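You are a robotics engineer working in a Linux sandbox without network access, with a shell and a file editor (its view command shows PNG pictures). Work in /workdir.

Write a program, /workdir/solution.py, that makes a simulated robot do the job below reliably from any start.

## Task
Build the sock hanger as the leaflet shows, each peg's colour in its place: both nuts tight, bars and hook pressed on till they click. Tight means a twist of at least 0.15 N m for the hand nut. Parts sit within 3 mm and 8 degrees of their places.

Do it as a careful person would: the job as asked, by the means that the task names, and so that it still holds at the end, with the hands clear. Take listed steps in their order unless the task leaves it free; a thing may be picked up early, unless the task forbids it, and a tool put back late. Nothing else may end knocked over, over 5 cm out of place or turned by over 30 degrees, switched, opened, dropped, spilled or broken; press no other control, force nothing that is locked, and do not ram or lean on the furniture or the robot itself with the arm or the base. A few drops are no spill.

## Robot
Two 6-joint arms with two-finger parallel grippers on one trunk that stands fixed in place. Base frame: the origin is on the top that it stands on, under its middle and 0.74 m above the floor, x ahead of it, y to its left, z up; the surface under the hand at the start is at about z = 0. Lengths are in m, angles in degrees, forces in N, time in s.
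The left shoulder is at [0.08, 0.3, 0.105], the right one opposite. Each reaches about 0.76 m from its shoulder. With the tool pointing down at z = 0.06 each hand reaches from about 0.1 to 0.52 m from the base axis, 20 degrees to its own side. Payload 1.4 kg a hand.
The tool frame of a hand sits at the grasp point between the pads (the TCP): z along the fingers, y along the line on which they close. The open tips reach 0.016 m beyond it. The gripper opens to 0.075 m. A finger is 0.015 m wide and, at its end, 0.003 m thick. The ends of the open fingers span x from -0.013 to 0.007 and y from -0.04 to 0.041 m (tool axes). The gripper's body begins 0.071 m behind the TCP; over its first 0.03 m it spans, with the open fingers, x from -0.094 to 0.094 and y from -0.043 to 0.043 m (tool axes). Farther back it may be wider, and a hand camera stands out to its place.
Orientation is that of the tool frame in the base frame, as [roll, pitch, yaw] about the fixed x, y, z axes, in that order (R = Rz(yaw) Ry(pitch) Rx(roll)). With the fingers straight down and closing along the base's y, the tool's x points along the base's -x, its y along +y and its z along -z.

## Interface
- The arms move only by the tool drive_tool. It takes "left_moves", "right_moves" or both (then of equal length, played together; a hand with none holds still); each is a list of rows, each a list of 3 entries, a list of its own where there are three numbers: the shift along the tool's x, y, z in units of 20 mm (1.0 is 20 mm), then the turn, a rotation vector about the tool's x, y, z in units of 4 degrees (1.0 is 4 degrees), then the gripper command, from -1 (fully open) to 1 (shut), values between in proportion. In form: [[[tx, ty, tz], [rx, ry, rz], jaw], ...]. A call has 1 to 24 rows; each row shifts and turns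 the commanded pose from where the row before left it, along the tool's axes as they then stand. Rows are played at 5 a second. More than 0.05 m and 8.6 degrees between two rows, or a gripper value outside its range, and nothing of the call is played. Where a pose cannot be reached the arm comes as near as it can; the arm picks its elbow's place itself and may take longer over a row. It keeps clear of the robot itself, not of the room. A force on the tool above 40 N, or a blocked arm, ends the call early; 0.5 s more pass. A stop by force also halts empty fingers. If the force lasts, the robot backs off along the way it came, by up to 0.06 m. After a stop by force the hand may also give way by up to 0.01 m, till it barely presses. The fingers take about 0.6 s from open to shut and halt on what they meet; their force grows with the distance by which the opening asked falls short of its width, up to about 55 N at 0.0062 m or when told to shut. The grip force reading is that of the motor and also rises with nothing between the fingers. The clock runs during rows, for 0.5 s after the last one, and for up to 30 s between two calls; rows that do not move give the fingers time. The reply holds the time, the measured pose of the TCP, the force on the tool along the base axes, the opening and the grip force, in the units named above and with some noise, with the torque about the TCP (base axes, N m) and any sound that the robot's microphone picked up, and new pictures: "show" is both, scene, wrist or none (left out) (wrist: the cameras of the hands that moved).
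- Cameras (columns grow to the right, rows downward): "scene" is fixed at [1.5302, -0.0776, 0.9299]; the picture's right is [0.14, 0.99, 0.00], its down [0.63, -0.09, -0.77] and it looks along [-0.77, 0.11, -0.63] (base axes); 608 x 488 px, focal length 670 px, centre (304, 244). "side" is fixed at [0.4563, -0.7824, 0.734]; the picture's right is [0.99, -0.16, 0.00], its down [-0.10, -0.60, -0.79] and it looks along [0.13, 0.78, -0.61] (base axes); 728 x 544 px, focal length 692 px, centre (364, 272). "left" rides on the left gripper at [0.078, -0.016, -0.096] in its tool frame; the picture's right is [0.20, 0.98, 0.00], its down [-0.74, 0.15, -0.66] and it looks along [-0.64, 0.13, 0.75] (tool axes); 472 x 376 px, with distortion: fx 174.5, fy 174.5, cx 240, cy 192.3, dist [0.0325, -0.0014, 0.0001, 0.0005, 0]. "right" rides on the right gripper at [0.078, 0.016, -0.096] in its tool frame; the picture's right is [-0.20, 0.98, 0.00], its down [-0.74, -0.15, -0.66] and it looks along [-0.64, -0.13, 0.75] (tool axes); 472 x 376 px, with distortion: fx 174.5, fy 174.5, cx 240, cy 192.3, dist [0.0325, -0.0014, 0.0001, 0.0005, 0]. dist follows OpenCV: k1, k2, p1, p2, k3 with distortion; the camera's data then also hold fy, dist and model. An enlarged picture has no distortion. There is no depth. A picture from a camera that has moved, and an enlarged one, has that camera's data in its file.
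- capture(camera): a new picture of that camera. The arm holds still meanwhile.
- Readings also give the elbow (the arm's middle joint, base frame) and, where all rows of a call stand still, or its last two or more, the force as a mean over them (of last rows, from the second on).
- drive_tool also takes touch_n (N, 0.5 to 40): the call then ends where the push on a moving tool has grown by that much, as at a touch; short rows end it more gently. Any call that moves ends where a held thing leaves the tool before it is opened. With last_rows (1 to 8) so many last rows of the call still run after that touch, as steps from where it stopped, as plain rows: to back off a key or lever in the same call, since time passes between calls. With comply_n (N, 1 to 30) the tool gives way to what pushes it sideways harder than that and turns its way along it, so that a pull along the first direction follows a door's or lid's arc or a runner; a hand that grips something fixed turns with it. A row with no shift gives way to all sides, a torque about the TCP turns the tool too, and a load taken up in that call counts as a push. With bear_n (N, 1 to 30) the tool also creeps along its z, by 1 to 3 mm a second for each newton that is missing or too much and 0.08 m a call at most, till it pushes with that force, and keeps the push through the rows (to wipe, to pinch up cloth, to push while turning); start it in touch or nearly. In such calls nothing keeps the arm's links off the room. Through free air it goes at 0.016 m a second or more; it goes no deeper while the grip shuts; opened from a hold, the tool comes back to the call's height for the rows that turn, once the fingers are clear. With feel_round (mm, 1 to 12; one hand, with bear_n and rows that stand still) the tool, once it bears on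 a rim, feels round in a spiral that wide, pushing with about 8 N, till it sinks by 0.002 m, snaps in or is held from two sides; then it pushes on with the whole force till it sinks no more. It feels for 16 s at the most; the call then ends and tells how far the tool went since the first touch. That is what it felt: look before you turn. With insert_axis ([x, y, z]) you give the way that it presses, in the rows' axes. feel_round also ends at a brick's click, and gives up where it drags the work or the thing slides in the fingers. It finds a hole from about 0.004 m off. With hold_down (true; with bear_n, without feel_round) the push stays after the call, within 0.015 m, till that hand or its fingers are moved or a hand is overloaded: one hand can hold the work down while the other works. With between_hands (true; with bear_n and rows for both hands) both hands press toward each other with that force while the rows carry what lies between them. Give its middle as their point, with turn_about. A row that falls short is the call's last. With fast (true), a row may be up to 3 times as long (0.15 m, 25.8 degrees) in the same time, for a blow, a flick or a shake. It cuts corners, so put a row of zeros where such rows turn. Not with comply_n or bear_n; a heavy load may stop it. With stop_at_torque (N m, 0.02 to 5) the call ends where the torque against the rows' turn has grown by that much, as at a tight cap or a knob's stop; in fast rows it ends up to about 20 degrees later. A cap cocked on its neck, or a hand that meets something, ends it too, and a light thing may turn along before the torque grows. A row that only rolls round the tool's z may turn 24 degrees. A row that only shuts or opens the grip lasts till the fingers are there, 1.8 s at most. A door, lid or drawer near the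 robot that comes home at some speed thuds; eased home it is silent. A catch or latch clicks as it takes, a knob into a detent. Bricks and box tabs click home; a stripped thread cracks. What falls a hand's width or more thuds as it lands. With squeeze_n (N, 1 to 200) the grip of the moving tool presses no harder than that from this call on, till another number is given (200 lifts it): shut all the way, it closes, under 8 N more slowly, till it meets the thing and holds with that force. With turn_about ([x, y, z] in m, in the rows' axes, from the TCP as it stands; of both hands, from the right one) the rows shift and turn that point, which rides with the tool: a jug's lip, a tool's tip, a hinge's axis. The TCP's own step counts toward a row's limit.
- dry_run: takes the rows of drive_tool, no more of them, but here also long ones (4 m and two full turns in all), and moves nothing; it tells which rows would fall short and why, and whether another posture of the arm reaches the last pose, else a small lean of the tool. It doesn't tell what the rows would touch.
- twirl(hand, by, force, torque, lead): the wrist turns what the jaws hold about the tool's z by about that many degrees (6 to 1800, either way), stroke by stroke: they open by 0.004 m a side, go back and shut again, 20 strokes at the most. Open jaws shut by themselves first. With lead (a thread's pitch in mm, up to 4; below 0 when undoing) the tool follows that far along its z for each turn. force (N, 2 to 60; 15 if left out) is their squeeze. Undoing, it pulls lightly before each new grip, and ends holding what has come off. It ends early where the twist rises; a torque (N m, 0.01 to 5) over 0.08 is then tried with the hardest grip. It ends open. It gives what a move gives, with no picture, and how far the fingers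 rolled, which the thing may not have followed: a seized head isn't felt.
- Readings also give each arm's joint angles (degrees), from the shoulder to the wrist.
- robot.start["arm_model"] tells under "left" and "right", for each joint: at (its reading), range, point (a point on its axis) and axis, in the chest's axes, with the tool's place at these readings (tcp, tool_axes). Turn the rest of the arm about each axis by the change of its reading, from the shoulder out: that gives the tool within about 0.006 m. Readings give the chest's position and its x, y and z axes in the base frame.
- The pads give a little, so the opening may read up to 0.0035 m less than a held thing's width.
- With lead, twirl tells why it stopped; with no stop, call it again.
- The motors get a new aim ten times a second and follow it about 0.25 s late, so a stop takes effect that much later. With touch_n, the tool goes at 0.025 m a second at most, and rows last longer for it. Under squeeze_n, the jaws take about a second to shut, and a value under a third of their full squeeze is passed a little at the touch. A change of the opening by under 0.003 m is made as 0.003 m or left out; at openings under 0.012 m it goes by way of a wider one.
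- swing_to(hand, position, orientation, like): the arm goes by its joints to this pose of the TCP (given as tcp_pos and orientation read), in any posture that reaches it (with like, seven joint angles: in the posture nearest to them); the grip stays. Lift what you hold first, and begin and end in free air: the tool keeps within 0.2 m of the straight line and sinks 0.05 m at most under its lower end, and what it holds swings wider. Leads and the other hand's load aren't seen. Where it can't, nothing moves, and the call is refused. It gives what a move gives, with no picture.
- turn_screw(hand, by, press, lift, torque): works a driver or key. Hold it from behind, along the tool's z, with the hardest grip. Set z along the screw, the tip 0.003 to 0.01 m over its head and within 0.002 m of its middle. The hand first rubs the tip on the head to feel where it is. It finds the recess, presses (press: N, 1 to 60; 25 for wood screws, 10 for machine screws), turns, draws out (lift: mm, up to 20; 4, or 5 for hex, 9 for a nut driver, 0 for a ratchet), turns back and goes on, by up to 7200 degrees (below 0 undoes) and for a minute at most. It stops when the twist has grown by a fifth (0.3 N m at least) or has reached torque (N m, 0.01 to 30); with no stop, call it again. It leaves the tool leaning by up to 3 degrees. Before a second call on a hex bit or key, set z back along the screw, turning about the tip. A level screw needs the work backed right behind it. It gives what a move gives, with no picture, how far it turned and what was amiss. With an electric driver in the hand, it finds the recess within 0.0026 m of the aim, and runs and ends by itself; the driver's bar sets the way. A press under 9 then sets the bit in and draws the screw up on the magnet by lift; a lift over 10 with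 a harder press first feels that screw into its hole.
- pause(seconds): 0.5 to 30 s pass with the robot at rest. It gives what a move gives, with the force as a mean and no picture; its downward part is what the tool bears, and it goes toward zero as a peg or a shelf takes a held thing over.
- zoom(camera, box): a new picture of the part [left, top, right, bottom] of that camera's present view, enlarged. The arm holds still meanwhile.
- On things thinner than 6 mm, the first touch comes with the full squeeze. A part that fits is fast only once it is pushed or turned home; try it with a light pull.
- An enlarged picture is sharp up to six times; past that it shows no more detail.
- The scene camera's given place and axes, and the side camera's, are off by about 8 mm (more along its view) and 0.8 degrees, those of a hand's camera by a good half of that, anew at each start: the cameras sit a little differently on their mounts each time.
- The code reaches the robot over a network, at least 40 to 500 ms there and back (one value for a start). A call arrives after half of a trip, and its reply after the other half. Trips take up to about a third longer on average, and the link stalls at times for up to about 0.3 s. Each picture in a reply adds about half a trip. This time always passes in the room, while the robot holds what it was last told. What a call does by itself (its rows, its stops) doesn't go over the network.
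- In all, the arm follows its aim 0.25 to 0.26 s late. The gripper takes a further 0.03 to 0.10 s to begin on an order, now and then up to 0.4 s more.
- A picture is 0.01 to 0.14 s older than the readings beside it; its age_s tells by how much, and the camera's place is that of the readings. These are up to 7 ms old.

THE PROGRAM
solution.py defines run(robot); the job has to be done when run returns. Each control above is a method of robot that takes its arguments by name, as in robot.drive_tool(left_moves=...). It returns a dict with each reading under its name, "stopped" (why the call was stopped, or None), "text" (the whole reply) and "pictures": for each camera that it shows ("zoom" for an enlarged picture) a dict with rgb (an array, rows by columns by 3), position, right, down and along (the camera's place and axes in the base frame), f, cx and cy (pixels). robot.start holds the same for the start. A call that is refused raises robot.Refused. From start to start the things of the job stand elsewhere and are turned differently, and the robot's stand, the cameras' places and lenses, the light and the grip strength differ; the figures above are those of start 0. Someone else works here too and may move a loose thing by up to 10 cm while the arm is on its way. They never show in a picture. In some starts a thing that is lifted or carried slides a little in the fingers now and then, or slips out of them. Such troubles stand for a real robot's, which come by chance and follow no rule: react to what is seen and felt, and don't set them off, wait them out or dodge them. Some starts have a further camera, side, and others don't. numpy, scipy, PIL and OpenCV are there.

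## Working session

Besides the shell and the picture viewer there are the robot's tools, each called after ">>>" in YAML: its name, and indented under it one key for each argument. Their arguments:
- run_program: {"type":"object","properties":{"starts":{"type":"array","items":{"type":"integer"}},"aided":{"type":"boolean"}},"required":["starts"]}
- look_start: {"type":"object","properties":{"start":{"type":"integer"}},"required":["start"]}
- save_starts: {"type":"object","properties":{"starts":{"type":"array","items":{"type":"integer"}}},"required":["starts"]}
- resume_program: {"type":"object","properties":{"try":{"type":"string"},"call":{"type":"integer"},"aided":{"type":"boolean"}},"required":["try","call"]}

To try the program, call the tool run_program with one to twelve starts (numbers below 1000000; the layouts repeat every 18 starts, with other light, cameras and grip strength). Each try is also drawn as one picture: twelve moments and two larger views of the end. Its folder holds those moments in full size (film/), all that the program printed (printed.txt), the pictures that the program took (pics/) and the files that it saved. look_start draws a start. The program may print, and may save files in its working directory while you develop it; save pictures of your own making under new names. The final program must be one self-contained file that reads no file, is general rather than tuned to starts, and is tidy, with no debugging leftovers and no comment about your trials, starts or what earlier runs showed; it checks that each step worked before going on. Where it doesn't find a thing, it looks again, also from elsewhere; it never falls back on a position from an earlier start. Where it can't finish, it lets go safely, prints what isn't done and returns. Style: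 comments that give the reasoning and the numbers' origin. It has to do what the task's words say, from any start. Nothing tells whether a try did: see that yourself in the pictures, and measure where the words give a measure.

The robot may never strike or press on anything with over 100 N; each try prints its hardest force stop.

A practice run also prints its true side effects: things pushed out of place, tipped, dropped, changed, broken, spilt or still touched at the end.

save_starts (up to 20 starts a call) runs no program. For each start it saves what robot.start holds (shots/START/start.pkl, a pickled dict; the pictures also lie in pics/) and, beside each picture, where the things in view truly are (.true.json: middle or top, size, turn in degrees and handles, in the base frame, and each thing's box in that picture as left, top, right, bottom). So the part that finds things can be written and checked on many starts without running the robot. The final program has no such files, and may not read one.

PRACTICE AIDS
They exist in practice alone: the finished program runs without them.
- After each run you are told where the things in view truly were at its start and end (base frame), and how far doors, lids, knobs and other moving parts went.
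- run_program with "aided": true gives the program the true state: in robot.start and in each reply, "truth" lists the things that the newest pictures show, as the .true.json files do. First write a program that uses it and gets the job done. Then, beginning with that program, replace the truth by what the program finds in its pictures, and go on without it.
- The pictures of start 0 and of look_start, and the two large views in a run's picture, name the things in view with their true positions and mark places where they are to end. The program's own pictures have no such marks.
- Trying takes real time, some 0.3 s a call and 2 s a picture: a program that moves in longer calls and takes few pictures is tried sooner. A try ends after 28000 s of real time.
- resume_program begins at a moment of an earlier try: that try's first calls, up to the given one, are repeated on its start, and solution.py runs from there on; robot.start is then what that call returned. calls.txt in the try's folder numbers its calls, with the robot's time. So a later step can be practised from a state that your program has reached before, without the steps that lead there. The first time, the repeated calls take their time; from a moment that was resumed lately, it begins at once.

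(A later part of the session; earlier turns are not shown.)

```bash
cd /workdir && cat src/30_vision.py
```

```text
# ---------------------------------------------------------------- fitting shapes to pictures

class Frame:
    """A pose that is known only so well (cov), perhaps riding on another frame."""

    def __init__(self, T, cov=None, parent=None, shape=None, name=''):
        self.T, self.cov, self.parent, self.shape, self.name = T, cov, parent, shape, name

    def __str__(self):
        return self.name + ' peg' * (self.name in COLOURS)

    def world(self):
        return self.T if self.parent is None else self.parent.world() @ self.T

    def chain(self):
        return [self] + (self.parent.chain() if self.parent else [])


ROOM = Frame(np.eye(4))


def colour_features(rgb):
    """Log brightness and two chroma values; shading changes only the first."""
    rgb = np.asarray(rgb, np.float32) + 14  # the offset keeps the grain of dark areas small
    total = rgb.sum(-1)
    return np.stack([0.5 * np.log(total), 2.2 * (rgb[..., 0] - rgb[..., 2]) / total,
                     1.3 * (2 * rgb[..., 1] - rgb[..., 0] - rgb[..., 2]) / total], -1)


PAINT_FEATURES = colour_features(list(PAINT.values()))


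def camera_pose(picture):
    axes = np.array([picture['right'], picture['down'], picture['along']], float).T
    return pose(Rotation.from_matrix(axes).as_matrix(), picture['position'])


class View:
    """A picture without distortion, and the frame of the camera that took it."""

    def __init__(self, picture, eye):
        self.rgb, self.eye = np.asarray(picture['rgb']), eye
        self.f, self.centre = picture['f'], np.array([picture['cx'], picture['cy']]) - 0.5
        self.size = np.array(self.rgb.shape[1::-1])
        self.blurred, self.shades = {}, []

    def features(self, blur):
        if blur not in self.blurred:
            self.blurred[blur] = colour_features(cv2.GaussianBlur(self.rgb.astype(np.float32), (0, 0), blur))
        return self.blurred[blur]

    def pixels(self, points):
        local = apply(inv(self.eye.world()), points)
        return self.centre + self.f * local[..., :2] / np.maximum(local[..., 2:], 1e-3)

    def rays(self, pixels):
        flat = (np.asarray(pixels, float) - self.centre) / self.f
        return unit(np.concatenate([flat, np.ones_like(flat[..., :1])], -1)) @ self.eye.world()[:3, :3].T

    def colours(self, points, blur):
        return cv2.remap(self.features(blur), self.pixels(points)[None].astype(np.float32), None, cv2.INTER_LINEAR)[0]

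    def shows(self, body):
        """Whether the ball round a body reaches into the picture."""
        x, y, z = apply(inv(self.eye.world()) @ body.world(), body.shape.middle)
        low, high = -self.centre / self.f, (self.size - self.centre) / self.f
        inside = np.r_[(x, y) - low * z, high * z - (x, y)] / np.hypot(1, np.r_[low, high])
        return min(inside.min(), z) > -body.shape.radius


def first_hits(bodies, origin, rays, own=None, skip=None):
    """Distance to, and paint of, what each ray meets first; of the body `own`, each ray skips one solid."""
    distance, paint = np.full(len(rays), np.inf), np.full(len(rays), -1)
    for body in bodies:
        T = body.world()
        start = (origin - T[:3, 3]) @ T[:3, :3]
        to_middle = T[:3, :3] @ (body.shape.middle - start)
        beside = to_middle @ to_middle - np.maximum(rays @ to_middle, 0) ** 2
        near = np.nonzero(beside < body.shape.radius ** 2)[0]
        if len(near):
            d, p = body.shape.cast(start, rays[near] @ T[:3, :3], skip[near] if body is own else None)
            paint[near], distance[near] = np.where(d < distance[near], p, paint[near]), np.minimum(d, distance[near])
    return distance, paint


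class Outline:
    """Points along those edges of a body that a view should show, with the colour step
    that is to be expected across each."""

    def __init__(self, view, body, scene, spacing):
        self.view, self.body = view, body
        shape, to_body = body.shape, inv(body.world()) @ view.eye.world()
        eye, to_cam = to_body[:3, 3], inv(to_body)
        sight = (shape.a + shape.b) / 2 - eye
        front1, front2 = np.sum(shape.n1 * sight, 1) < 0, np.sum(shape.n2 * sight, 1) < 0
        edges = np.nonzero(shape.drawn & ((front1 != front2) | (front1 & shape.sharp)))[0]
        a, b = apply(to_cam, shape.a[edges]), apply(to_cam, shape.b[edges])

        # Cut the edges to the field of view, then space the points evenly in the picture.
        low, high = (4 - view.centre) / view.f, (view.size - 5 - view.centre) / view.f
        walls = np.array([[1, 0, -low[0]], [-1, 0, high[0]], [0, 1, -low[1]], [0, -1, high[1]], [0, 0, 1]]).T
        room_a, room_b = (p @ walls - [0, 0, 0, 0, 0.015] for p in (a, b))
        cut = room_a / np.where(room_a == room_b, 1e-12, room_a - room_b)
        t0, t1 = np.where(room_a < 0, cut, 0).max(1), np.where(room_b < 0, cut, 1).min(1)
        keep = (t0 < t1) & ~((room_a < 0) & (room_b < 0)).any(1)
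        edges, a, b, t0, t1 = edges[keep], a[keep], b[keep], t0[keep], t1[keep]
        a, b = a + t0[:, None] * (b - a), a + t1[:, None] * (b - a)
        length = view.f * np.linalg.norm(a[:, :2] / a[:, 2:] - b[:, :2] / b[:, 2:], axis=1)
        count = np.floor(length / spacing + (edges * 0.618) % 1).astype(int)
        which = np.repeat(np.arange(len(edges)), count)
        s = (np.arange(len(which)) - np.repeat(np.cumsum(count) - count, count) + 0.5) / count[which]
        s = s * a[which, 2] / (s * a[which, 2] + (1 - s) * b[which, 2])
        edge, t = edges[which], t0[which] + s * (t1 - t0)[which]

        # A rounded edge shows where the line of sight grazes it; a crease shows at its crest.
        run = shape.b[edge] - shape.a[edge]
        core = shape.a[edge] + t[:, None] * run
        crest = unit(shape.n1[edge] + shape.n2[edge])
        out = unit(np.cross(run, core - eye))
        out *= np.where(np.sum(out * crest, 1) < 0, -1, 1)[:, None]
        rim = (front1 != front2)[edge]
        bulge = np.where(rim[:, None], out, crest)
        local = core + shape.r[edge, None] * bulge
        sight = (local - eye) @ body.world()[:3, :3].T
        distance = np.linalg.norm(sight, axis=1)
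        behind, paint = first_hits(scene, view.eye.world()[:3, 3], unit(sight), body, shape.owner[edge])
        own = shape.paints[shape.owner[edge]]
        slack = 0.8 * MM + 1.5 * shape.r[edge]
        seen = (behind > distance - slack) & ~((behind < distance + slack) & (paint == own))

        # Shading can reverse a small step in brightness, but hardly a large one, nor one in hue.
        step = np.where((rim & (paint >= 0))[:, None], PAINT_FEATURES[paint] - PAINT_FEATURES[own], 0)
        step[:, 1:] = np.where((rim & (paint < 0))[:, None], -PAINT_FEATURES[own, 1:], step[:, 1:])
        hued = np.linalg.norm(step[:, 1:], axis=1) > 0.3
        step[:, 0] *= np.where(hued, 0.2, np.abs(step[:, 0]) > 0.3)
        step[~hued, 1:] = 0
        self.step = unit(step)[seen]
        self.plain = (rim & (paint != own))[seen]
        self.local = local[seen]
        normal = (out @ to_cam[:3, :3].T)[seen]
        self.normal = unit(normal[:, :2])
        self.start = view.pixels(apply(body.world(), self.local))

    def offsets(self):
        """How far each point lies outside the place where it was drawn (pixels)."""
        return np.sum((self.view.pixels(apply(self.body.world(), self.local)) - self.start) * self.normal, 1)

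    def gradient(self):
        """The change of the offsets as the points move along the base axes."""
        eye = self.view.eye.world()
        cam = apply(inv(eye) @ self.body.world(), self.local)
        rate = np.c_[self.normal, -np.sum(self.normal * cam[:, :2], 1) / cam[:, 2]] * self.view.f / cam[:, 2:]
        return rate @ eye[:3, :3].T

    def jacobian(self, free):
        points, rate = apply(self.body.world(), self.local), self.gradient()
        out = np.zeros((len(points), 6 * len(free)))
        for i, frame in enumerate(free):
            sign = (frame in self.body.chain()) - (frame in self.view.eye.chain())
            if sign:
                T = frame.world()
                out[:, 6 * i:6 * i + 6] = sign * np.c_[rate @ T[:3, :3], np.cross(points - T[:3, 3], rate) @ T[:3, :3]]
        return out

    def profile(self, steps, pitch, blur):
        """How much the picture looks like each point's edge, at `steps` places to either side."""
        along = np.arange(-steps - 1, steps + 2) * pitch
        total = 0
        for aside in (-1.5, 0.0, 1.5):
            at = (self.start + aside * pitch * self.normal[:, ::-1] * (1, -1))[:, None] + along[:, None] * self.normal[:, None]
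            total = total + cv2.remap(self.view.features(blur), at.astype(np.float32), None, cv2.INTER_LINEAR,
                                      borderMode=cv2.BORDER_REPLICATE)
        slope = (total[:, 2:] - total[:, :-2]) * (blur + 0.7) / (6 * pitch)
        size = np.linalg.norm(slope, axis=2)
        agree = np.einsum('nsk,nk->ns', slope, self.step)
        known = self.step.any(1)[:, None]
        return np.where(known, np.clip(agree, 0, None) * 0.6 + 0.4 * size * (agree > 0), 0.6 * size)


def edge_score(strength):
    return strength / (strength + 0.04)  # a slope of 0.04 is a faint edge, some four times the grain


def edge_peaks(strength, pitch, most=4):
    """Places (pixels) and strengths of the best few edges in each profile."""
    mid, before, after = strength[:, 1:-1], strength[:, :-2], strength[:, 2:]
    peak = np.where((mid > before) & (mid >= after) & (mid > 0.012), mid, 0)
    best = np.argsort(-peak, 1)[:, :most]
    mid, before, after, peak = (np.take_along_axis(v, best, 1) for v in (mid, before, after, peak))
    fine = 0.5 * (before - after) / np.minimum(before - 2 * mid + after, -1e-9)
    return (best + 1 - strength.shape[1] // 2 + np.clip(fine, -0.5, 0.5)) * pitch, peak


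class Fit:
    """Moves the free frames, within their uncertainty, till the bodies' edges lie on edges
    in the views. `scene` is all that can hide them or lie behind them."""

    NOISE = 1.2  # pixels; more than an edge's scatter, since neighbouring points err alike

    def __init__(self, views, bodies, scene, free, random=None):
        self.views, self.bodies, self.scene, self.free = views, bodies, scene, free
        self.priors = [frame.T.copy() for frame in free]
        self.prior_cov = np.zeros((6 * len(free),) * 2)
        for i, frame in enumerate(free):
            self.prior_cov[6 * i:6 * i + 6, 6 * i:6 * i + 6] = frame.cov
        self.prior_info = np.linalg.inv(self.prior_cov)
        self.cov, self.outlines, self.matched = self.prior_cov, [], {}
        self.random = random or np.random.default_rng(0)

    def draw(self, spacing):
        """Lays out the outlines, with their points so many pixels apart. Returns whether any is in view."""
        drawn = []
        for view in self.views:
            scene = [body for body in self.scene + view.shades if view.shows(body)]
            drawn += [Outline(view, body, scene, spacing) for body in self.bodies if body in scene]
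        self.outlines = [o for o in drawn if len(o.local)]
        return bool(self.outlines)

    def strayed(self):
        return np.concatenate([pose_step(prior, frame.T) for prior, frame in zip(self.priors, self.free)])

    def move(self, step):
        for i, frame in enumerate(self.free):
            frame.T = step_pose(frame.T, step[6 * i:6 * i + 6])

    def jacobian(self):
        return np.concatenate([o.jacobian(self.free) for o in self.outlines])

    def search(self, scale):
        """Tries many poses at random and closes in on the best; this gets past wrong edges
        that would trap the refinement. Returns how widely it looked (pixels)."""
        if not self.draw(9):
            return 0.0
        J, cov = self.jacobian(), self.prior_cov * scale ** 2
        width = float(np.clip(3 * np.percentile(np.sqrt(np.sum(J @ cov * J, 1)), 80), 4, 90))
        pitch = max(1.0, width / 24)
        steps = int(width / pitch) + 2
        strength = np.concatenate([o.profile(steps, pitch, round(max(1.0, 0.7 * pitch), 1)) for o in self.outlines])
        some = self.random.permutation(len(J))[:500]
        J, score = (J[some] / pitch).astype(np.float32), edge_score(strength[some]).astype(np.float32)
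        score -= score.mean(1, keepdims=True)
        score[:, [0, -1]] = 0
        mean, strayed, rows = np.zeros(len(cov)), self.strayed(), np.arange(len(J)) * score.shape[1]
        for soften in (3.0, 2.2, 1.6, 1.2, 0.9, 0.6, 0.4):
            soft = cv2.GaussianBlur(score, (2 * int(3 * soften) + 3, 1), soften).ravel()
            trials = mean + self.random.standard_normal((1200, len(cov))) @ np.linalg.cholesky(cov).T
            at = np.clip(trials.astype(np.float32) @ J.T + steps + 0.5, 0, 2 * steps).astype(np.int32)
            far = np.sum((trials + strayed) @ self.prior_info * (trials + strayed), 1)
            best = trials[np.argsort(0.1 * far - soft[at + rows].sum(1))[:40]]
            mean, cov = best[:15].mean(0), 1.2 * np.cov(best.T) + 0.08 * cov
        self.move(mean)
        return width

    def refine(self, widths):
        """Least squares on the nearest likely edges, with an ever narrower idea of near."""
        self.matched = {}
        if not self.draw(6):
            return
        steps = int(2.5 * widths[0]) + 2
        place, strength = edge_peaks(np.concatenate([o.profile(steps, 1.0, 0.9) for o in self.outlines]), 1.0)
        merit = edge_score(strength) * np.sqrt(strength / np.maximum(strength[:, :1], 1e-9))
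        rows = np.arange(len(place))
        for width in widths:
            J = self.jacobian()
            miss = place - np.concatenate([o.offsets() for o in self.outlines])[:, None]
            likely = merit * np.exp(-0.5 * (miss / width) ** 2)
            pick = likely.argmax(1)
            miss, weight = miss[rows, pick], likely[rows, pick] / self.NOISE ** 2
            self.cov = np.linalg.inv(J.T * weight @ J + self.prior_info)
            self.move(self.cov @ (J.T @ (weight * miss) - self.prior_info @ self.strayed()))
        found = np.split((np.abs(miss) < 1.5) & (strength[rows, pick] > 0.02),
                         np.cumsum([len(o.local) for o in self.outlines])[:-1])
        self.matched = {(o.view, o.body): hit[o.plain] for o, hit in zip(self.outlines, found)}

    def polish(self):
        self.refine((4, 3, 2.5, 2))
        self.refine((2, 1.5, 1.2, 1, 1))

    def solve(self, tries=1):
        """Further tries start from poses drawn at random, and the one that finds most edges counts."""
        results = []
        for attempt in range(tries):
            if attempt:
                self.undo()
                self.move(np.linalg.cholesky(self.prior_cov) @ self.random.standard_normal(len(self.prior_cov)))
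            scale = 1.0
            while self.search(scale) > 14 and scale > 0.05:
                scale *= 0.35
            self.polish()
            results.append((self.rating(), [frame.T for frame in self.free], self.cov, self.matched))
        _, Ts, self.cov, self.matched = best_of(results)
        self.put(Ts)
        return self

    def insist(self, body, covs):
        """A load may show so few edges in the first view that a wrong pose, farther along another view's line of
        sight, rates as well as the right one. So it is fitted with each of these uncertainties, and each time
        sought anew in the first view alone, within what the others allow. Returns the best of these fits."""
        view, results = self.views[0], []
        for body.cov in covs:
            self.undo()
            fit = Fit(self.views, self.bodies, self.scene, self.free, self.random).solve()
            alone = Fit([view], [body], self.scene, self.free, self.random)
            others = [o.jacobian(self.free) for o in fit.outlines if (o.view, o.body) != (view, body)]
            alone.prior_info = fit.prior_info + 0.1 * sum(J.T @ J for J in others)
            alone.prior_cov = np.linalg.inv(alone.prior_info)
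            alone.solve(3)
            fit.polish()
            results.append((0.5 * alone.rating() + fit.support(body)[0] + fit.rating(), fit, [frame.T for frame in self.free]))
        _, fit, Ts = best_of(results)
        self.put(Ts)
        return fit

    def support(self, body=None, view=None):
        """Which share of the expected outline was found, and how many points that is of."""
        hits = [hit for (v, b), hit in self.matched.items() if body in (None, b) and view in (None, v)]
        hits = np.concatenate(hits) if hits else np.zeros(0)
        return (float(hits.mean()) if len(hits) else 0.0), len(hits)

    def rating(self):
        """The support, less for few points, which can match by chance."""
        support, count = self.support()
        return support * count / (count + 15)

    def shows(self, body=None, least=0.4, view=None):
        """Whether enough of an outline was found; the fewer its points, the less they tell against it."""
        support, count = self.support(body, view)
        return support > least - 1 / math.sqrt(count + 1)

    def agrees(self):
        """A right fit finds 0.6 to 0.9 of the outlines in each view, and a wrong one 0.45 at most."""
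        return all(self.shows(least=0.55, view=view) for view in self.views)

    def cov_of(self, frame):
        i = 6 * self.free.index(frame)
        return self.cov[i:i + 6, i:i + 6]

    def put(self, Ts):
        for frame, T in zip(self.free, Ts):
            frame.T = T.copy()

    def undo(self):
        self.put(self.priors)
```

```bash
cd /workdir && cat dev/hooks.py; cat dev/ov.py; sed -n 1,60p src/75_finding.py
```

```text
# ================= DEV HOOKS =================
import pickle,time,traceback
np.set_printoptions(precision=2,suppress=True,linewidth=190)
LOG=[]; FITS=[]; MMD=np.array([1e3]*3+[1/DEG]*3)
KIT=pose(rot_z(-45*DEG),(0.5165,-0.0075,0))
def at(u,v,z,a=0): return KIT@pose(rot_z(a*DEG),np.array([u,v,z])*MM)
def kp(u,v,z,heading,tilt,roll=0): return KIT@pose(pointing(heading*DEG,tilt*DEG,roll*DEG),np.array([u,v,z])*MM)
class Spy:
    me=None
    def __init__(s,robot): s.r=robot; s.start=robot.start; s.Refused=robot.Refused; s.n=0; s.t=robot.start.get('time',0); s.note={}; Spy.me=s; s.cell=None
    def __getattr__(s,name):
        if name.startswith('__'): raise AttributeError(name)
        f=getattr(s.r,name)
        def g(**kw):
            r=f(**kw); s.n+=1; s.t=r.get('time',s.t)
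            rec={k:v for k,v in r.items() if k!='pictures'}
            rec['pictures']={c:{k:v for k,v in p.items() if k!='rgb'} for c,p in (r.get('pictures') or {}).items()}
            for p in (r.get('pictures') or {}).values(): p['call']=s.n
            LOG.append((s.n,name,kw,rec,dict(s.note,wall=time.time())))
            if r.get('stopped'): say('STOPPED',name,r['stopped'])
            extra=[k for k in r if k not in KNOWN and name!='zoom']
            extra=[k for k in extra if not k.startswith('stop')]
            if extra: say('EXTRA',{k:r[k] for k in extra})
            return r
        return g
    def save(s):
        pickle.dump(({k:v for k,v in s.start.items() if k!='pictures'},LOG,FITS),open('log.pkl','wb'))
KNOWN={'stopped','text','time','pictures','chest position','chest axes','truth'}|{h+'_'+k for h in('left','right') for k in('tcp_pos','orientation','wrist_force','wrist_torque','grip_width','grasp_force','joint angles','elbow','mean force')}|{h+" joints allow a turn about the tool's z of" for h in('left','right')}
LINES=[]
def say(*a):
    LINES.append(f'[{Spy.me.n} {Spy.me.t:.0f}s] '+' '.join(str(x) for x in a))
_vinit=View.__init__
def _vi(self,picture,eye):
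    _vinit(self,picture,eye); self.call=picture.get('call',0); self.pic={k:v for k,v in picture.items() if k!='rgb'}
View.__init__=_vi
_solve=Fit.solve
def _fs(self,tries=1):
    t=time.process_time(); _solve(self,tries)
    FITS.append(dict(n=Spy.me.n,views=[(v.call,v.pic,v.eye.world()) for v in self.views],bodies=[(b.name,b.world(),b in self.bodies,b in self.free) for b in self.scene],
        sup={(v.call,self.scene.index(b)):(float(h.mean()) if len(h) else 0,len(h)) for (v,b),h in self.matched.items()},free=[(f.name,f.world(),np.sqrt(np.diag(self.cov_of(f)))) for f in self.free],strayed=self.strayed(),
        arms={a.side:(a.q.copy(),a.hand.T.copy(),a.camera.frame.T.copy(),a.width) for a in Spy.me.cell.arms} if Spy.me.cell else {},cpu=time.process_time()-t,note=dict(Spy.me.note)))
    st=self.strayed().reshape(-1,6)*MMD
    say('fit',len(FITS)-1,'%.2f/%d'%self.support()+('' if self.agrees() else ' BAD'+str([round(self.support(None,v)[0],2) for v in self.views]))+(' x%d'%tries if tries>1 else ''),' '.join(f'{f.name or "cam"}:{np.linalg.norm(x[:3]):.1f},{np.linalg.norm(x[3:]):.1f}'+('(%.2f/%d)'%self.support(f) if f.shape is not None else '') for f,x in zip(self.free,st)),'cpu%.1f'%FITS[-1]['cpu'])
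    return self
Fit.solve=_fs
def guarded(fn,tail=25):
    def run(robot):
        rb=Spy(robot)
        try: fn(rb)
        except Exception: say(traceback.format_exc()[-900:])
        finally:
            rb.save(); open('trace.txt','w').write('\n'.join(LINES)+'\n'); print('\n'.join(LINES[-tail:] if tail else [l for l in LINES if '] fit ' not in l][-12:]))
    return run
ROW=[['blue','yellow','yellow','blue','blue'],['yellow','red','blue','yellow','red']]
def known_survey(rb):
    c=TOP()(rb); rb.cell=c
    c.tray=c.add('tray',KIT.copy()); c.spine=c.add('spine',at(0,0,88))
    for i in range(4): c.add('bar',at(222.7+41*i,0,20))
    for r in (0,1):
        for i in range(5): c.add(ROW[r][i],at(RACK_ROWS[r],46*(i-2),76))
    c.add('nut',at(30,100,8)); c.add('nut',at(-30,100,8)); c.add('post',at(-335.3,55,8,90)); c.add('hook',at(-335.2,-85,8))
    for t in c.things[1:]: t.T=inv(KIT)@t.T; t.parent=c.tray
    V=[View(rb.start['pictures'][k.name],k.frame) for k in c.fixed]; refs=list(c.things)
    c.leaflet=L=c.add('leaflet',at(-74,-173,0)); L.cov=spread((12,8,.01),(.01,.01,5))
    for v in V: c.keep(Fit([v],refs,c.scene(),[v.eye]).solve())
    best=None
    for a in (-8,-4,0,4,8):
        for u in (-60,-75,-90):
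            L.T=at(u,-175,0,a); L.cov=spread((6,6,.01),(.01,.01,2)); f=Fit(V,[L],c.scene(),[L]); _solve(f); s=f.support()[0]
            if best is None or s>best[0]: best=(s,L.T)
    L.T=best[1]; say('leaflet',round(best[0],2),pose_step(KIT,L.T)*MMD)
    return c
def who(c,a,q,w,load=None):
    S=c.scene(); g0=c.gaps(a,q[None],w,ignore=S,load=load,reach=.03).min(); out={'own':round(g0*1e3,1)} if g0<.0299 else {}
    for b in S:
        g=c.gaps(a,q[None],w,ignore=[x for x in S if x is not b],load=load,reach=.03).min()
        if g<g0-1e-6: out[b.name+str(S.index(b))]=round(g*1e3,1)
    return {k:float(v) for k,v in out.items()}
_route=Cell.route
def _rt(self,arm,goal,opening,*a):
    t=time.process_time()
    try:
        r=_route(self,arm,goal,opening,*a)
        for q in (arm.joints(),goal) if r is None else (): say('noroute',q/DEG,who(self,arm,q,opening,arm.load))
        return r
    finally:
        if time.process_time()-t>2: say('route cpu %.1f'%(time.process_time()-t))
Cell.route=_rt
import io,base64,zlib
def _shared():
    d={'shape:'+k:v for k,v in SHAPES.items()}; d.update({'fs%d'%k:v for k,v in FINGER_SHAPES.items()}); d.update({'ls%d'%k:v for k,v in enumerate(LINK_SHAPES)})
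    d.update(foot=FOOT_SHAPE,trunk=TRUNK_SHAPE,robot=Spy.me,room=ROOM,unknown=UNKNOWN_SHAPE); d.update({'cls:'+k:v for k,v in globals().items() if isinstance(v,type) and v.__module__==Cell.__module__}); return d
def checkpoint(c,name):
    ids={id(v):k for k,v in _shared().items()}
    class P(pickle.Pickler):
        def persistent_id(s,o): return ids.get(id(o))
    f=io.BytesIO(); P(f,4).dump((Spy.me.n,c)); open(f'cp_{name}.pkl','wb').write(zlib.compress(f.getvalue())); say('checkpoint',name)
def restore(rb):
    sh=_shared()
    class U(pickle.Unpickler):
        def persistent_load(s,k): return sh[k]
    rb.n,c=U(io.BytesIO(zlib.decompress(base64.b64decode(CHECKPOINT)))).load(); rb.cell=c
    for a in c.arms:
        if len(a.errors)==24:
            C=np.diag(np.r_[np.zeros(18),(.5*a.SLACK_SIZE)**2,np.zeros(6)]); ix=np.r_[0:18,24:30]; C[np.ix_(ix,ix)]=a.cov; a.cov=C; a.errors=np.r_[a.errors[:18],a.SLACK_SIZE,a.errors[18:]]; a.slack=np.zeros(6)
    c.__class__=TOP()
    for t in c.things[1:]:
        if t.parent is None: t.parent=ROOM
    c.tray.parent=ROOM; c.arms[1].kin.low[0]=-48*DEG
    if not hasattr(c,'leaflet_home'): c.leaflet_home=None
    c.missed=[]
    if not hasattr(c,'fast'): c.fast=set(); c.colours=COLOURS
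    if not hasattr(c,'ends'): c.ends={t:[Station(t.parent,pose(rot_z(k*math.pi),t.T[:3,3]*(1,1,t.name!='bar')),.01,.003) for k in (0,1)] for t in c.things if t.parent not in (ROOM,c.tray)}
    for a in c.arms:
        a.held=getattr(a,'held',0); a.extremes=np.concatenate([a.palm.shape.solids[0].corners[4:], a.palm.shape.solids[-1].corners[::2]])
        if not hasattr(a,'first_cov'): a.first_cov=np.diag(a.ERROR_SIZES**2)
        if not hasattr(a,'lag_var'): a.lag,a.lag_var,a.seen_at,a.strayed=a.LAG.copy(),np.tile(0.3*a.BAND,(2,1))**2,a.q,0.0
    if type(rb.r).__name__=='Mock': rb.r.adopt(c)
    return c
def TOP(): return globals().get('Job') or Handling
def names(c,n): return [t for t in c.things if t.name==n]
def truth(rb,name):
    for e in LOG[::-1]:
        if 'truth' in e[3]: return [t for t in e[3]['truth'] if name in str(t.get('name'))]

def tilt(T): return round(math.degrees(math.acos(-T[2,2]))),round(math.degrees(math.atan2(T[1,2],T[0,2]))),(apply(T,(.006,0,.016))*1e3).round()

def stages(c,first=None,last=None,skip=()):
    N='ready read parked staged loose bars post nut1 nut2 blue yellow red over back hook end'.split(); S=[(n,f) for n,(w,f) in zip(N,c.steps())]
    for n,f in S[N.index(first) if first else 0:N.index(last)+1 if last else None]:
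        if n not in skip: t=time.process_time(); f(); checkpoint(c,n); say('cpu',round(time.process_time()-t))
HM=[]
"""Overlay of logged fits: ov.py OUT run fit [fit ...]"""
import sys
exec(open('/workdir/dev/replay.py').read())
r=Replay(sys.argv[2]); ims=[]
c=Job(Spy(r))
for k in map(int,sys.argv[3:]):
    F=r.fits[k]; bodies=[]; fi=0; li=0; pa=0
    for name,T,fitted,free in F['bodies']:
        if name=='palm': sh=c.arms[pa].palm.shape; pa+=1
        elif name=='finger': sh=FINGER_SHAPES[(-1,1)[fi%2]]; fi+=1
        elif name=='link': sh=LINK_SHAPES[li%len(LINK_SHAPES)]; li+=1
        elif name=='foot': sh=FOOT_SHAPE
        elif name=='trunk': sh=TRUNK_SHAPE
        elif name in SHAPES: sh=SHAPES[name]
        else: continue
        bodies.append((Frame(T,shape=sh,name=name),fitted))
    for call,pic,eye in F['views']:
        v=View(dict(pic,rgb=rgb(r.files[call])),Frame(eye))
        im=overlay(v,[b for b,f in bodies if f or b.name=='finger'],[b for b,f in bodies],900/v.size[0],4)
        ims.append(cv2.copyMakeBorder(im,0,max(0,730-im.shape[0]),0,0,0)[:730,:900])
        print(k,call,[(F['bodies'][i][0],round(s,2),n) for (cl,i),(s,n) in F['sup'].items() if cl==call and n])
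while len(ims)%2: ims.append(0*ims[0])
cv2.imwrite(f'view/{sys.argv[1]}.png',np.vstack([np.hstack(ims[i:i+2]) for i in range(0,len(ims),2)]))


# ---------------------------------------------------------------- finding things

def paint_distance(features, paint):
    """How unlike a paint each colour is, in standard deviations. Shade and sheen change the
    brightness and the saturation much, but the hue hardly at all."""
    nominal = PAINT_FEATURES[paint]
    vivid = np.linalg.norm(nominal[..., 1:], axis=-1)
    hue, off = unit(nominal[..., 1:]), features - nominal * (1, 0.8, 0.8)
    along = np.sum(off[..., 1:] * hue, -1)
    across = np.linalg.norm(off[..., 1:] - along[..., None] * hue, axis=-1)
    return np.sqrt((off[..., 0] / (0.11 + 0.28 * vivid)) ** 2 + (along / (0.05 + 0.18 * vivid)) ** 2 + (across / 0.05) ** 2)


class Clues:
    """A view at a third of its size, beside what the known things would look like in it."""

    def __init__(self, view, known=()):
        self.view, self.features = view, view.features(1.0)[1::3, 1::3]
        grid = np.stack(np.meshgrid(*(np.arange(1, size, 3) for size in view.size)), -1)
        self.rays = view.rays(grid.reshape(-1, 2))
        self.depth, self.paint = np.full(grid.shape[:2], np.inf), np.full(grid.shape[:2], -1)
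        self.explain(list(known) + view.shades)
        mat = self.paint == PAINTS.index('mat')
        if mat.mean() > 0.02:  # the mat is a neutral grey, so it shows the camera's colour cast
            cast = np.median(self.features[mat] - PAINT_FEATURES[self.paint[mat]], 0)
            self.features = self.features - cast * np.float32([0, 1, 1])

    def explain(self, bodies):
        depth, paint = (hit.reshape(self.depth.shape) for hit in first_hits(bodies, self.view.eye.world()[:3, 3], self.rays))
        self.paint, self.depth = np.where(depth < self.depth, paint, self.paint), np.minimum(depth, self.depth)

    def seek(self, paint):
        """Rates each pixel, from -1 to 1, for showing this paint rather than what is known to be there."""
        paint = PAINTS.index(paint)
        known = np.where(self.paint < 0, 2.5, np.minimum(paint_distance(self.features, self.paint), 3))
        for ground in ('mat', 'table'):  # these shine, so they are compared with themselves, as a whole and nearby
            mask = self.paint == PAINTS.index(ground)
            if mask.any():
                blur = self.view.f / 3 * 0.02 / np.median(self.depth[mask])
                near = cv2.GaussianBlur(np.dstack([self.features, mask]) * mask[..., None], (0, 0), blur)[mask]
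                usual = np.array(np.broadcast_arrays(np.median(self.features[mask], 0), near[:, :3] / near[:, 3:]))
                known[mask] = np.minimum(np.linalg.norm(self.features[mask] - usual, axis=2).min(0) / 0.07, 3)
        self.rating = np.clip(np.maximum(known, 1.2) - np.maximum(paint_distance(self.features, paint), 1.2), -0.4, 1)
        alike = cv2.dilate((self.paint == paint).astype(np.uint8), np.ones((3, 3))) > 0
        self.rating[alike] = np.minimum(self.rating[alike], 0)
        wide = cv2.GaussianBlur(self.rating, (0, 0), self.view.f / 3 * 0.025 / np.median(self.depth[self.paint >= 0]))
        self.rating -= np.clip(2 * wide - 0.3, 0, np.maximum(self.rating, 0))  # no part is as big as a table or an arm
        # Seen at a glance of under 20 degrees, the mat glares and things show only their shaded sides.
        self.rating *= np.clip(-5 * self.rays[:, 2] - 1.3, 0.1, 1).reshape(self.rating.shape).astype(np.float32)

    def rate(self, points):
        """The rating at each point, or 0 where it can't be seen."""
        local = apply(inv(self.view.eye.world()), points).astype(np.float32)
        at = np.floor((self.view.centre + 0.5 + self.view.f * local[..., :2] / np.maximum(local[..., 2:], 0.01)) / 3).astype(int)
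        inside = np.all((at >= 0) & (at < self.rating.shape[::-1]), -1)
        column, row = np.moveaxis(at * inside[..., None], -1, 0)
        return self.rating[row, column] * (inside & (np.linalg.norm(local, axis=-1) < self.depth[row, column] + 4 * MM))
```

```bash
cd /workdir && export OMP_NUM_THREADS=1 OPENBLAS_NUM_THREADS=1; python3 dev/ov.py m105a 060_start17 233 && python3 dev/ov.py m105b 060_start15 138 168 && python3 -c "
import cv2,numpy as np
a=cv2.imread('view/m105a.png');b=cv2.imread('view/m105b.png')
cv2.imwrite('view/m105.png',cv2.resize(np.vstack([a,b]),None,fx=.8,fy=.8,interpolation=cv2.INTER_AREA))"
```

```text
233 559 [('tray', 0.27, 115), ('spine', 0.82, 17), ('bar', 0.5, 14), ('bar', 0.67, 9), ('nut', 0.64, 33)]
233 560 [('tray', 1.0, 59), ('bar', 0.98, 49), ('bar', 0.97, 33), ('nut', 0.83, 41)]
138 73 [('tray', 0.16, 43), ('bar', 0.06, 17), ('bar', 0.8, 20), ('nut', 0.45, 38)]
138 74 [('tray', 1.0, 77), ('spine', 1.0, 25), ('nut', 0.64, 56), ('nut', 0.67, 45)]
168 102 [('tray', 0.22, 51), ('bar', 0.06, 17), ('bar', 0.11, 9), ('nut', 0.31, 32)]
168 103 [('tray', 1.0, 77), ('spine', 1.0, 25), ('nut', 0.68, 56), ('nut', 0.6, 45)]
```

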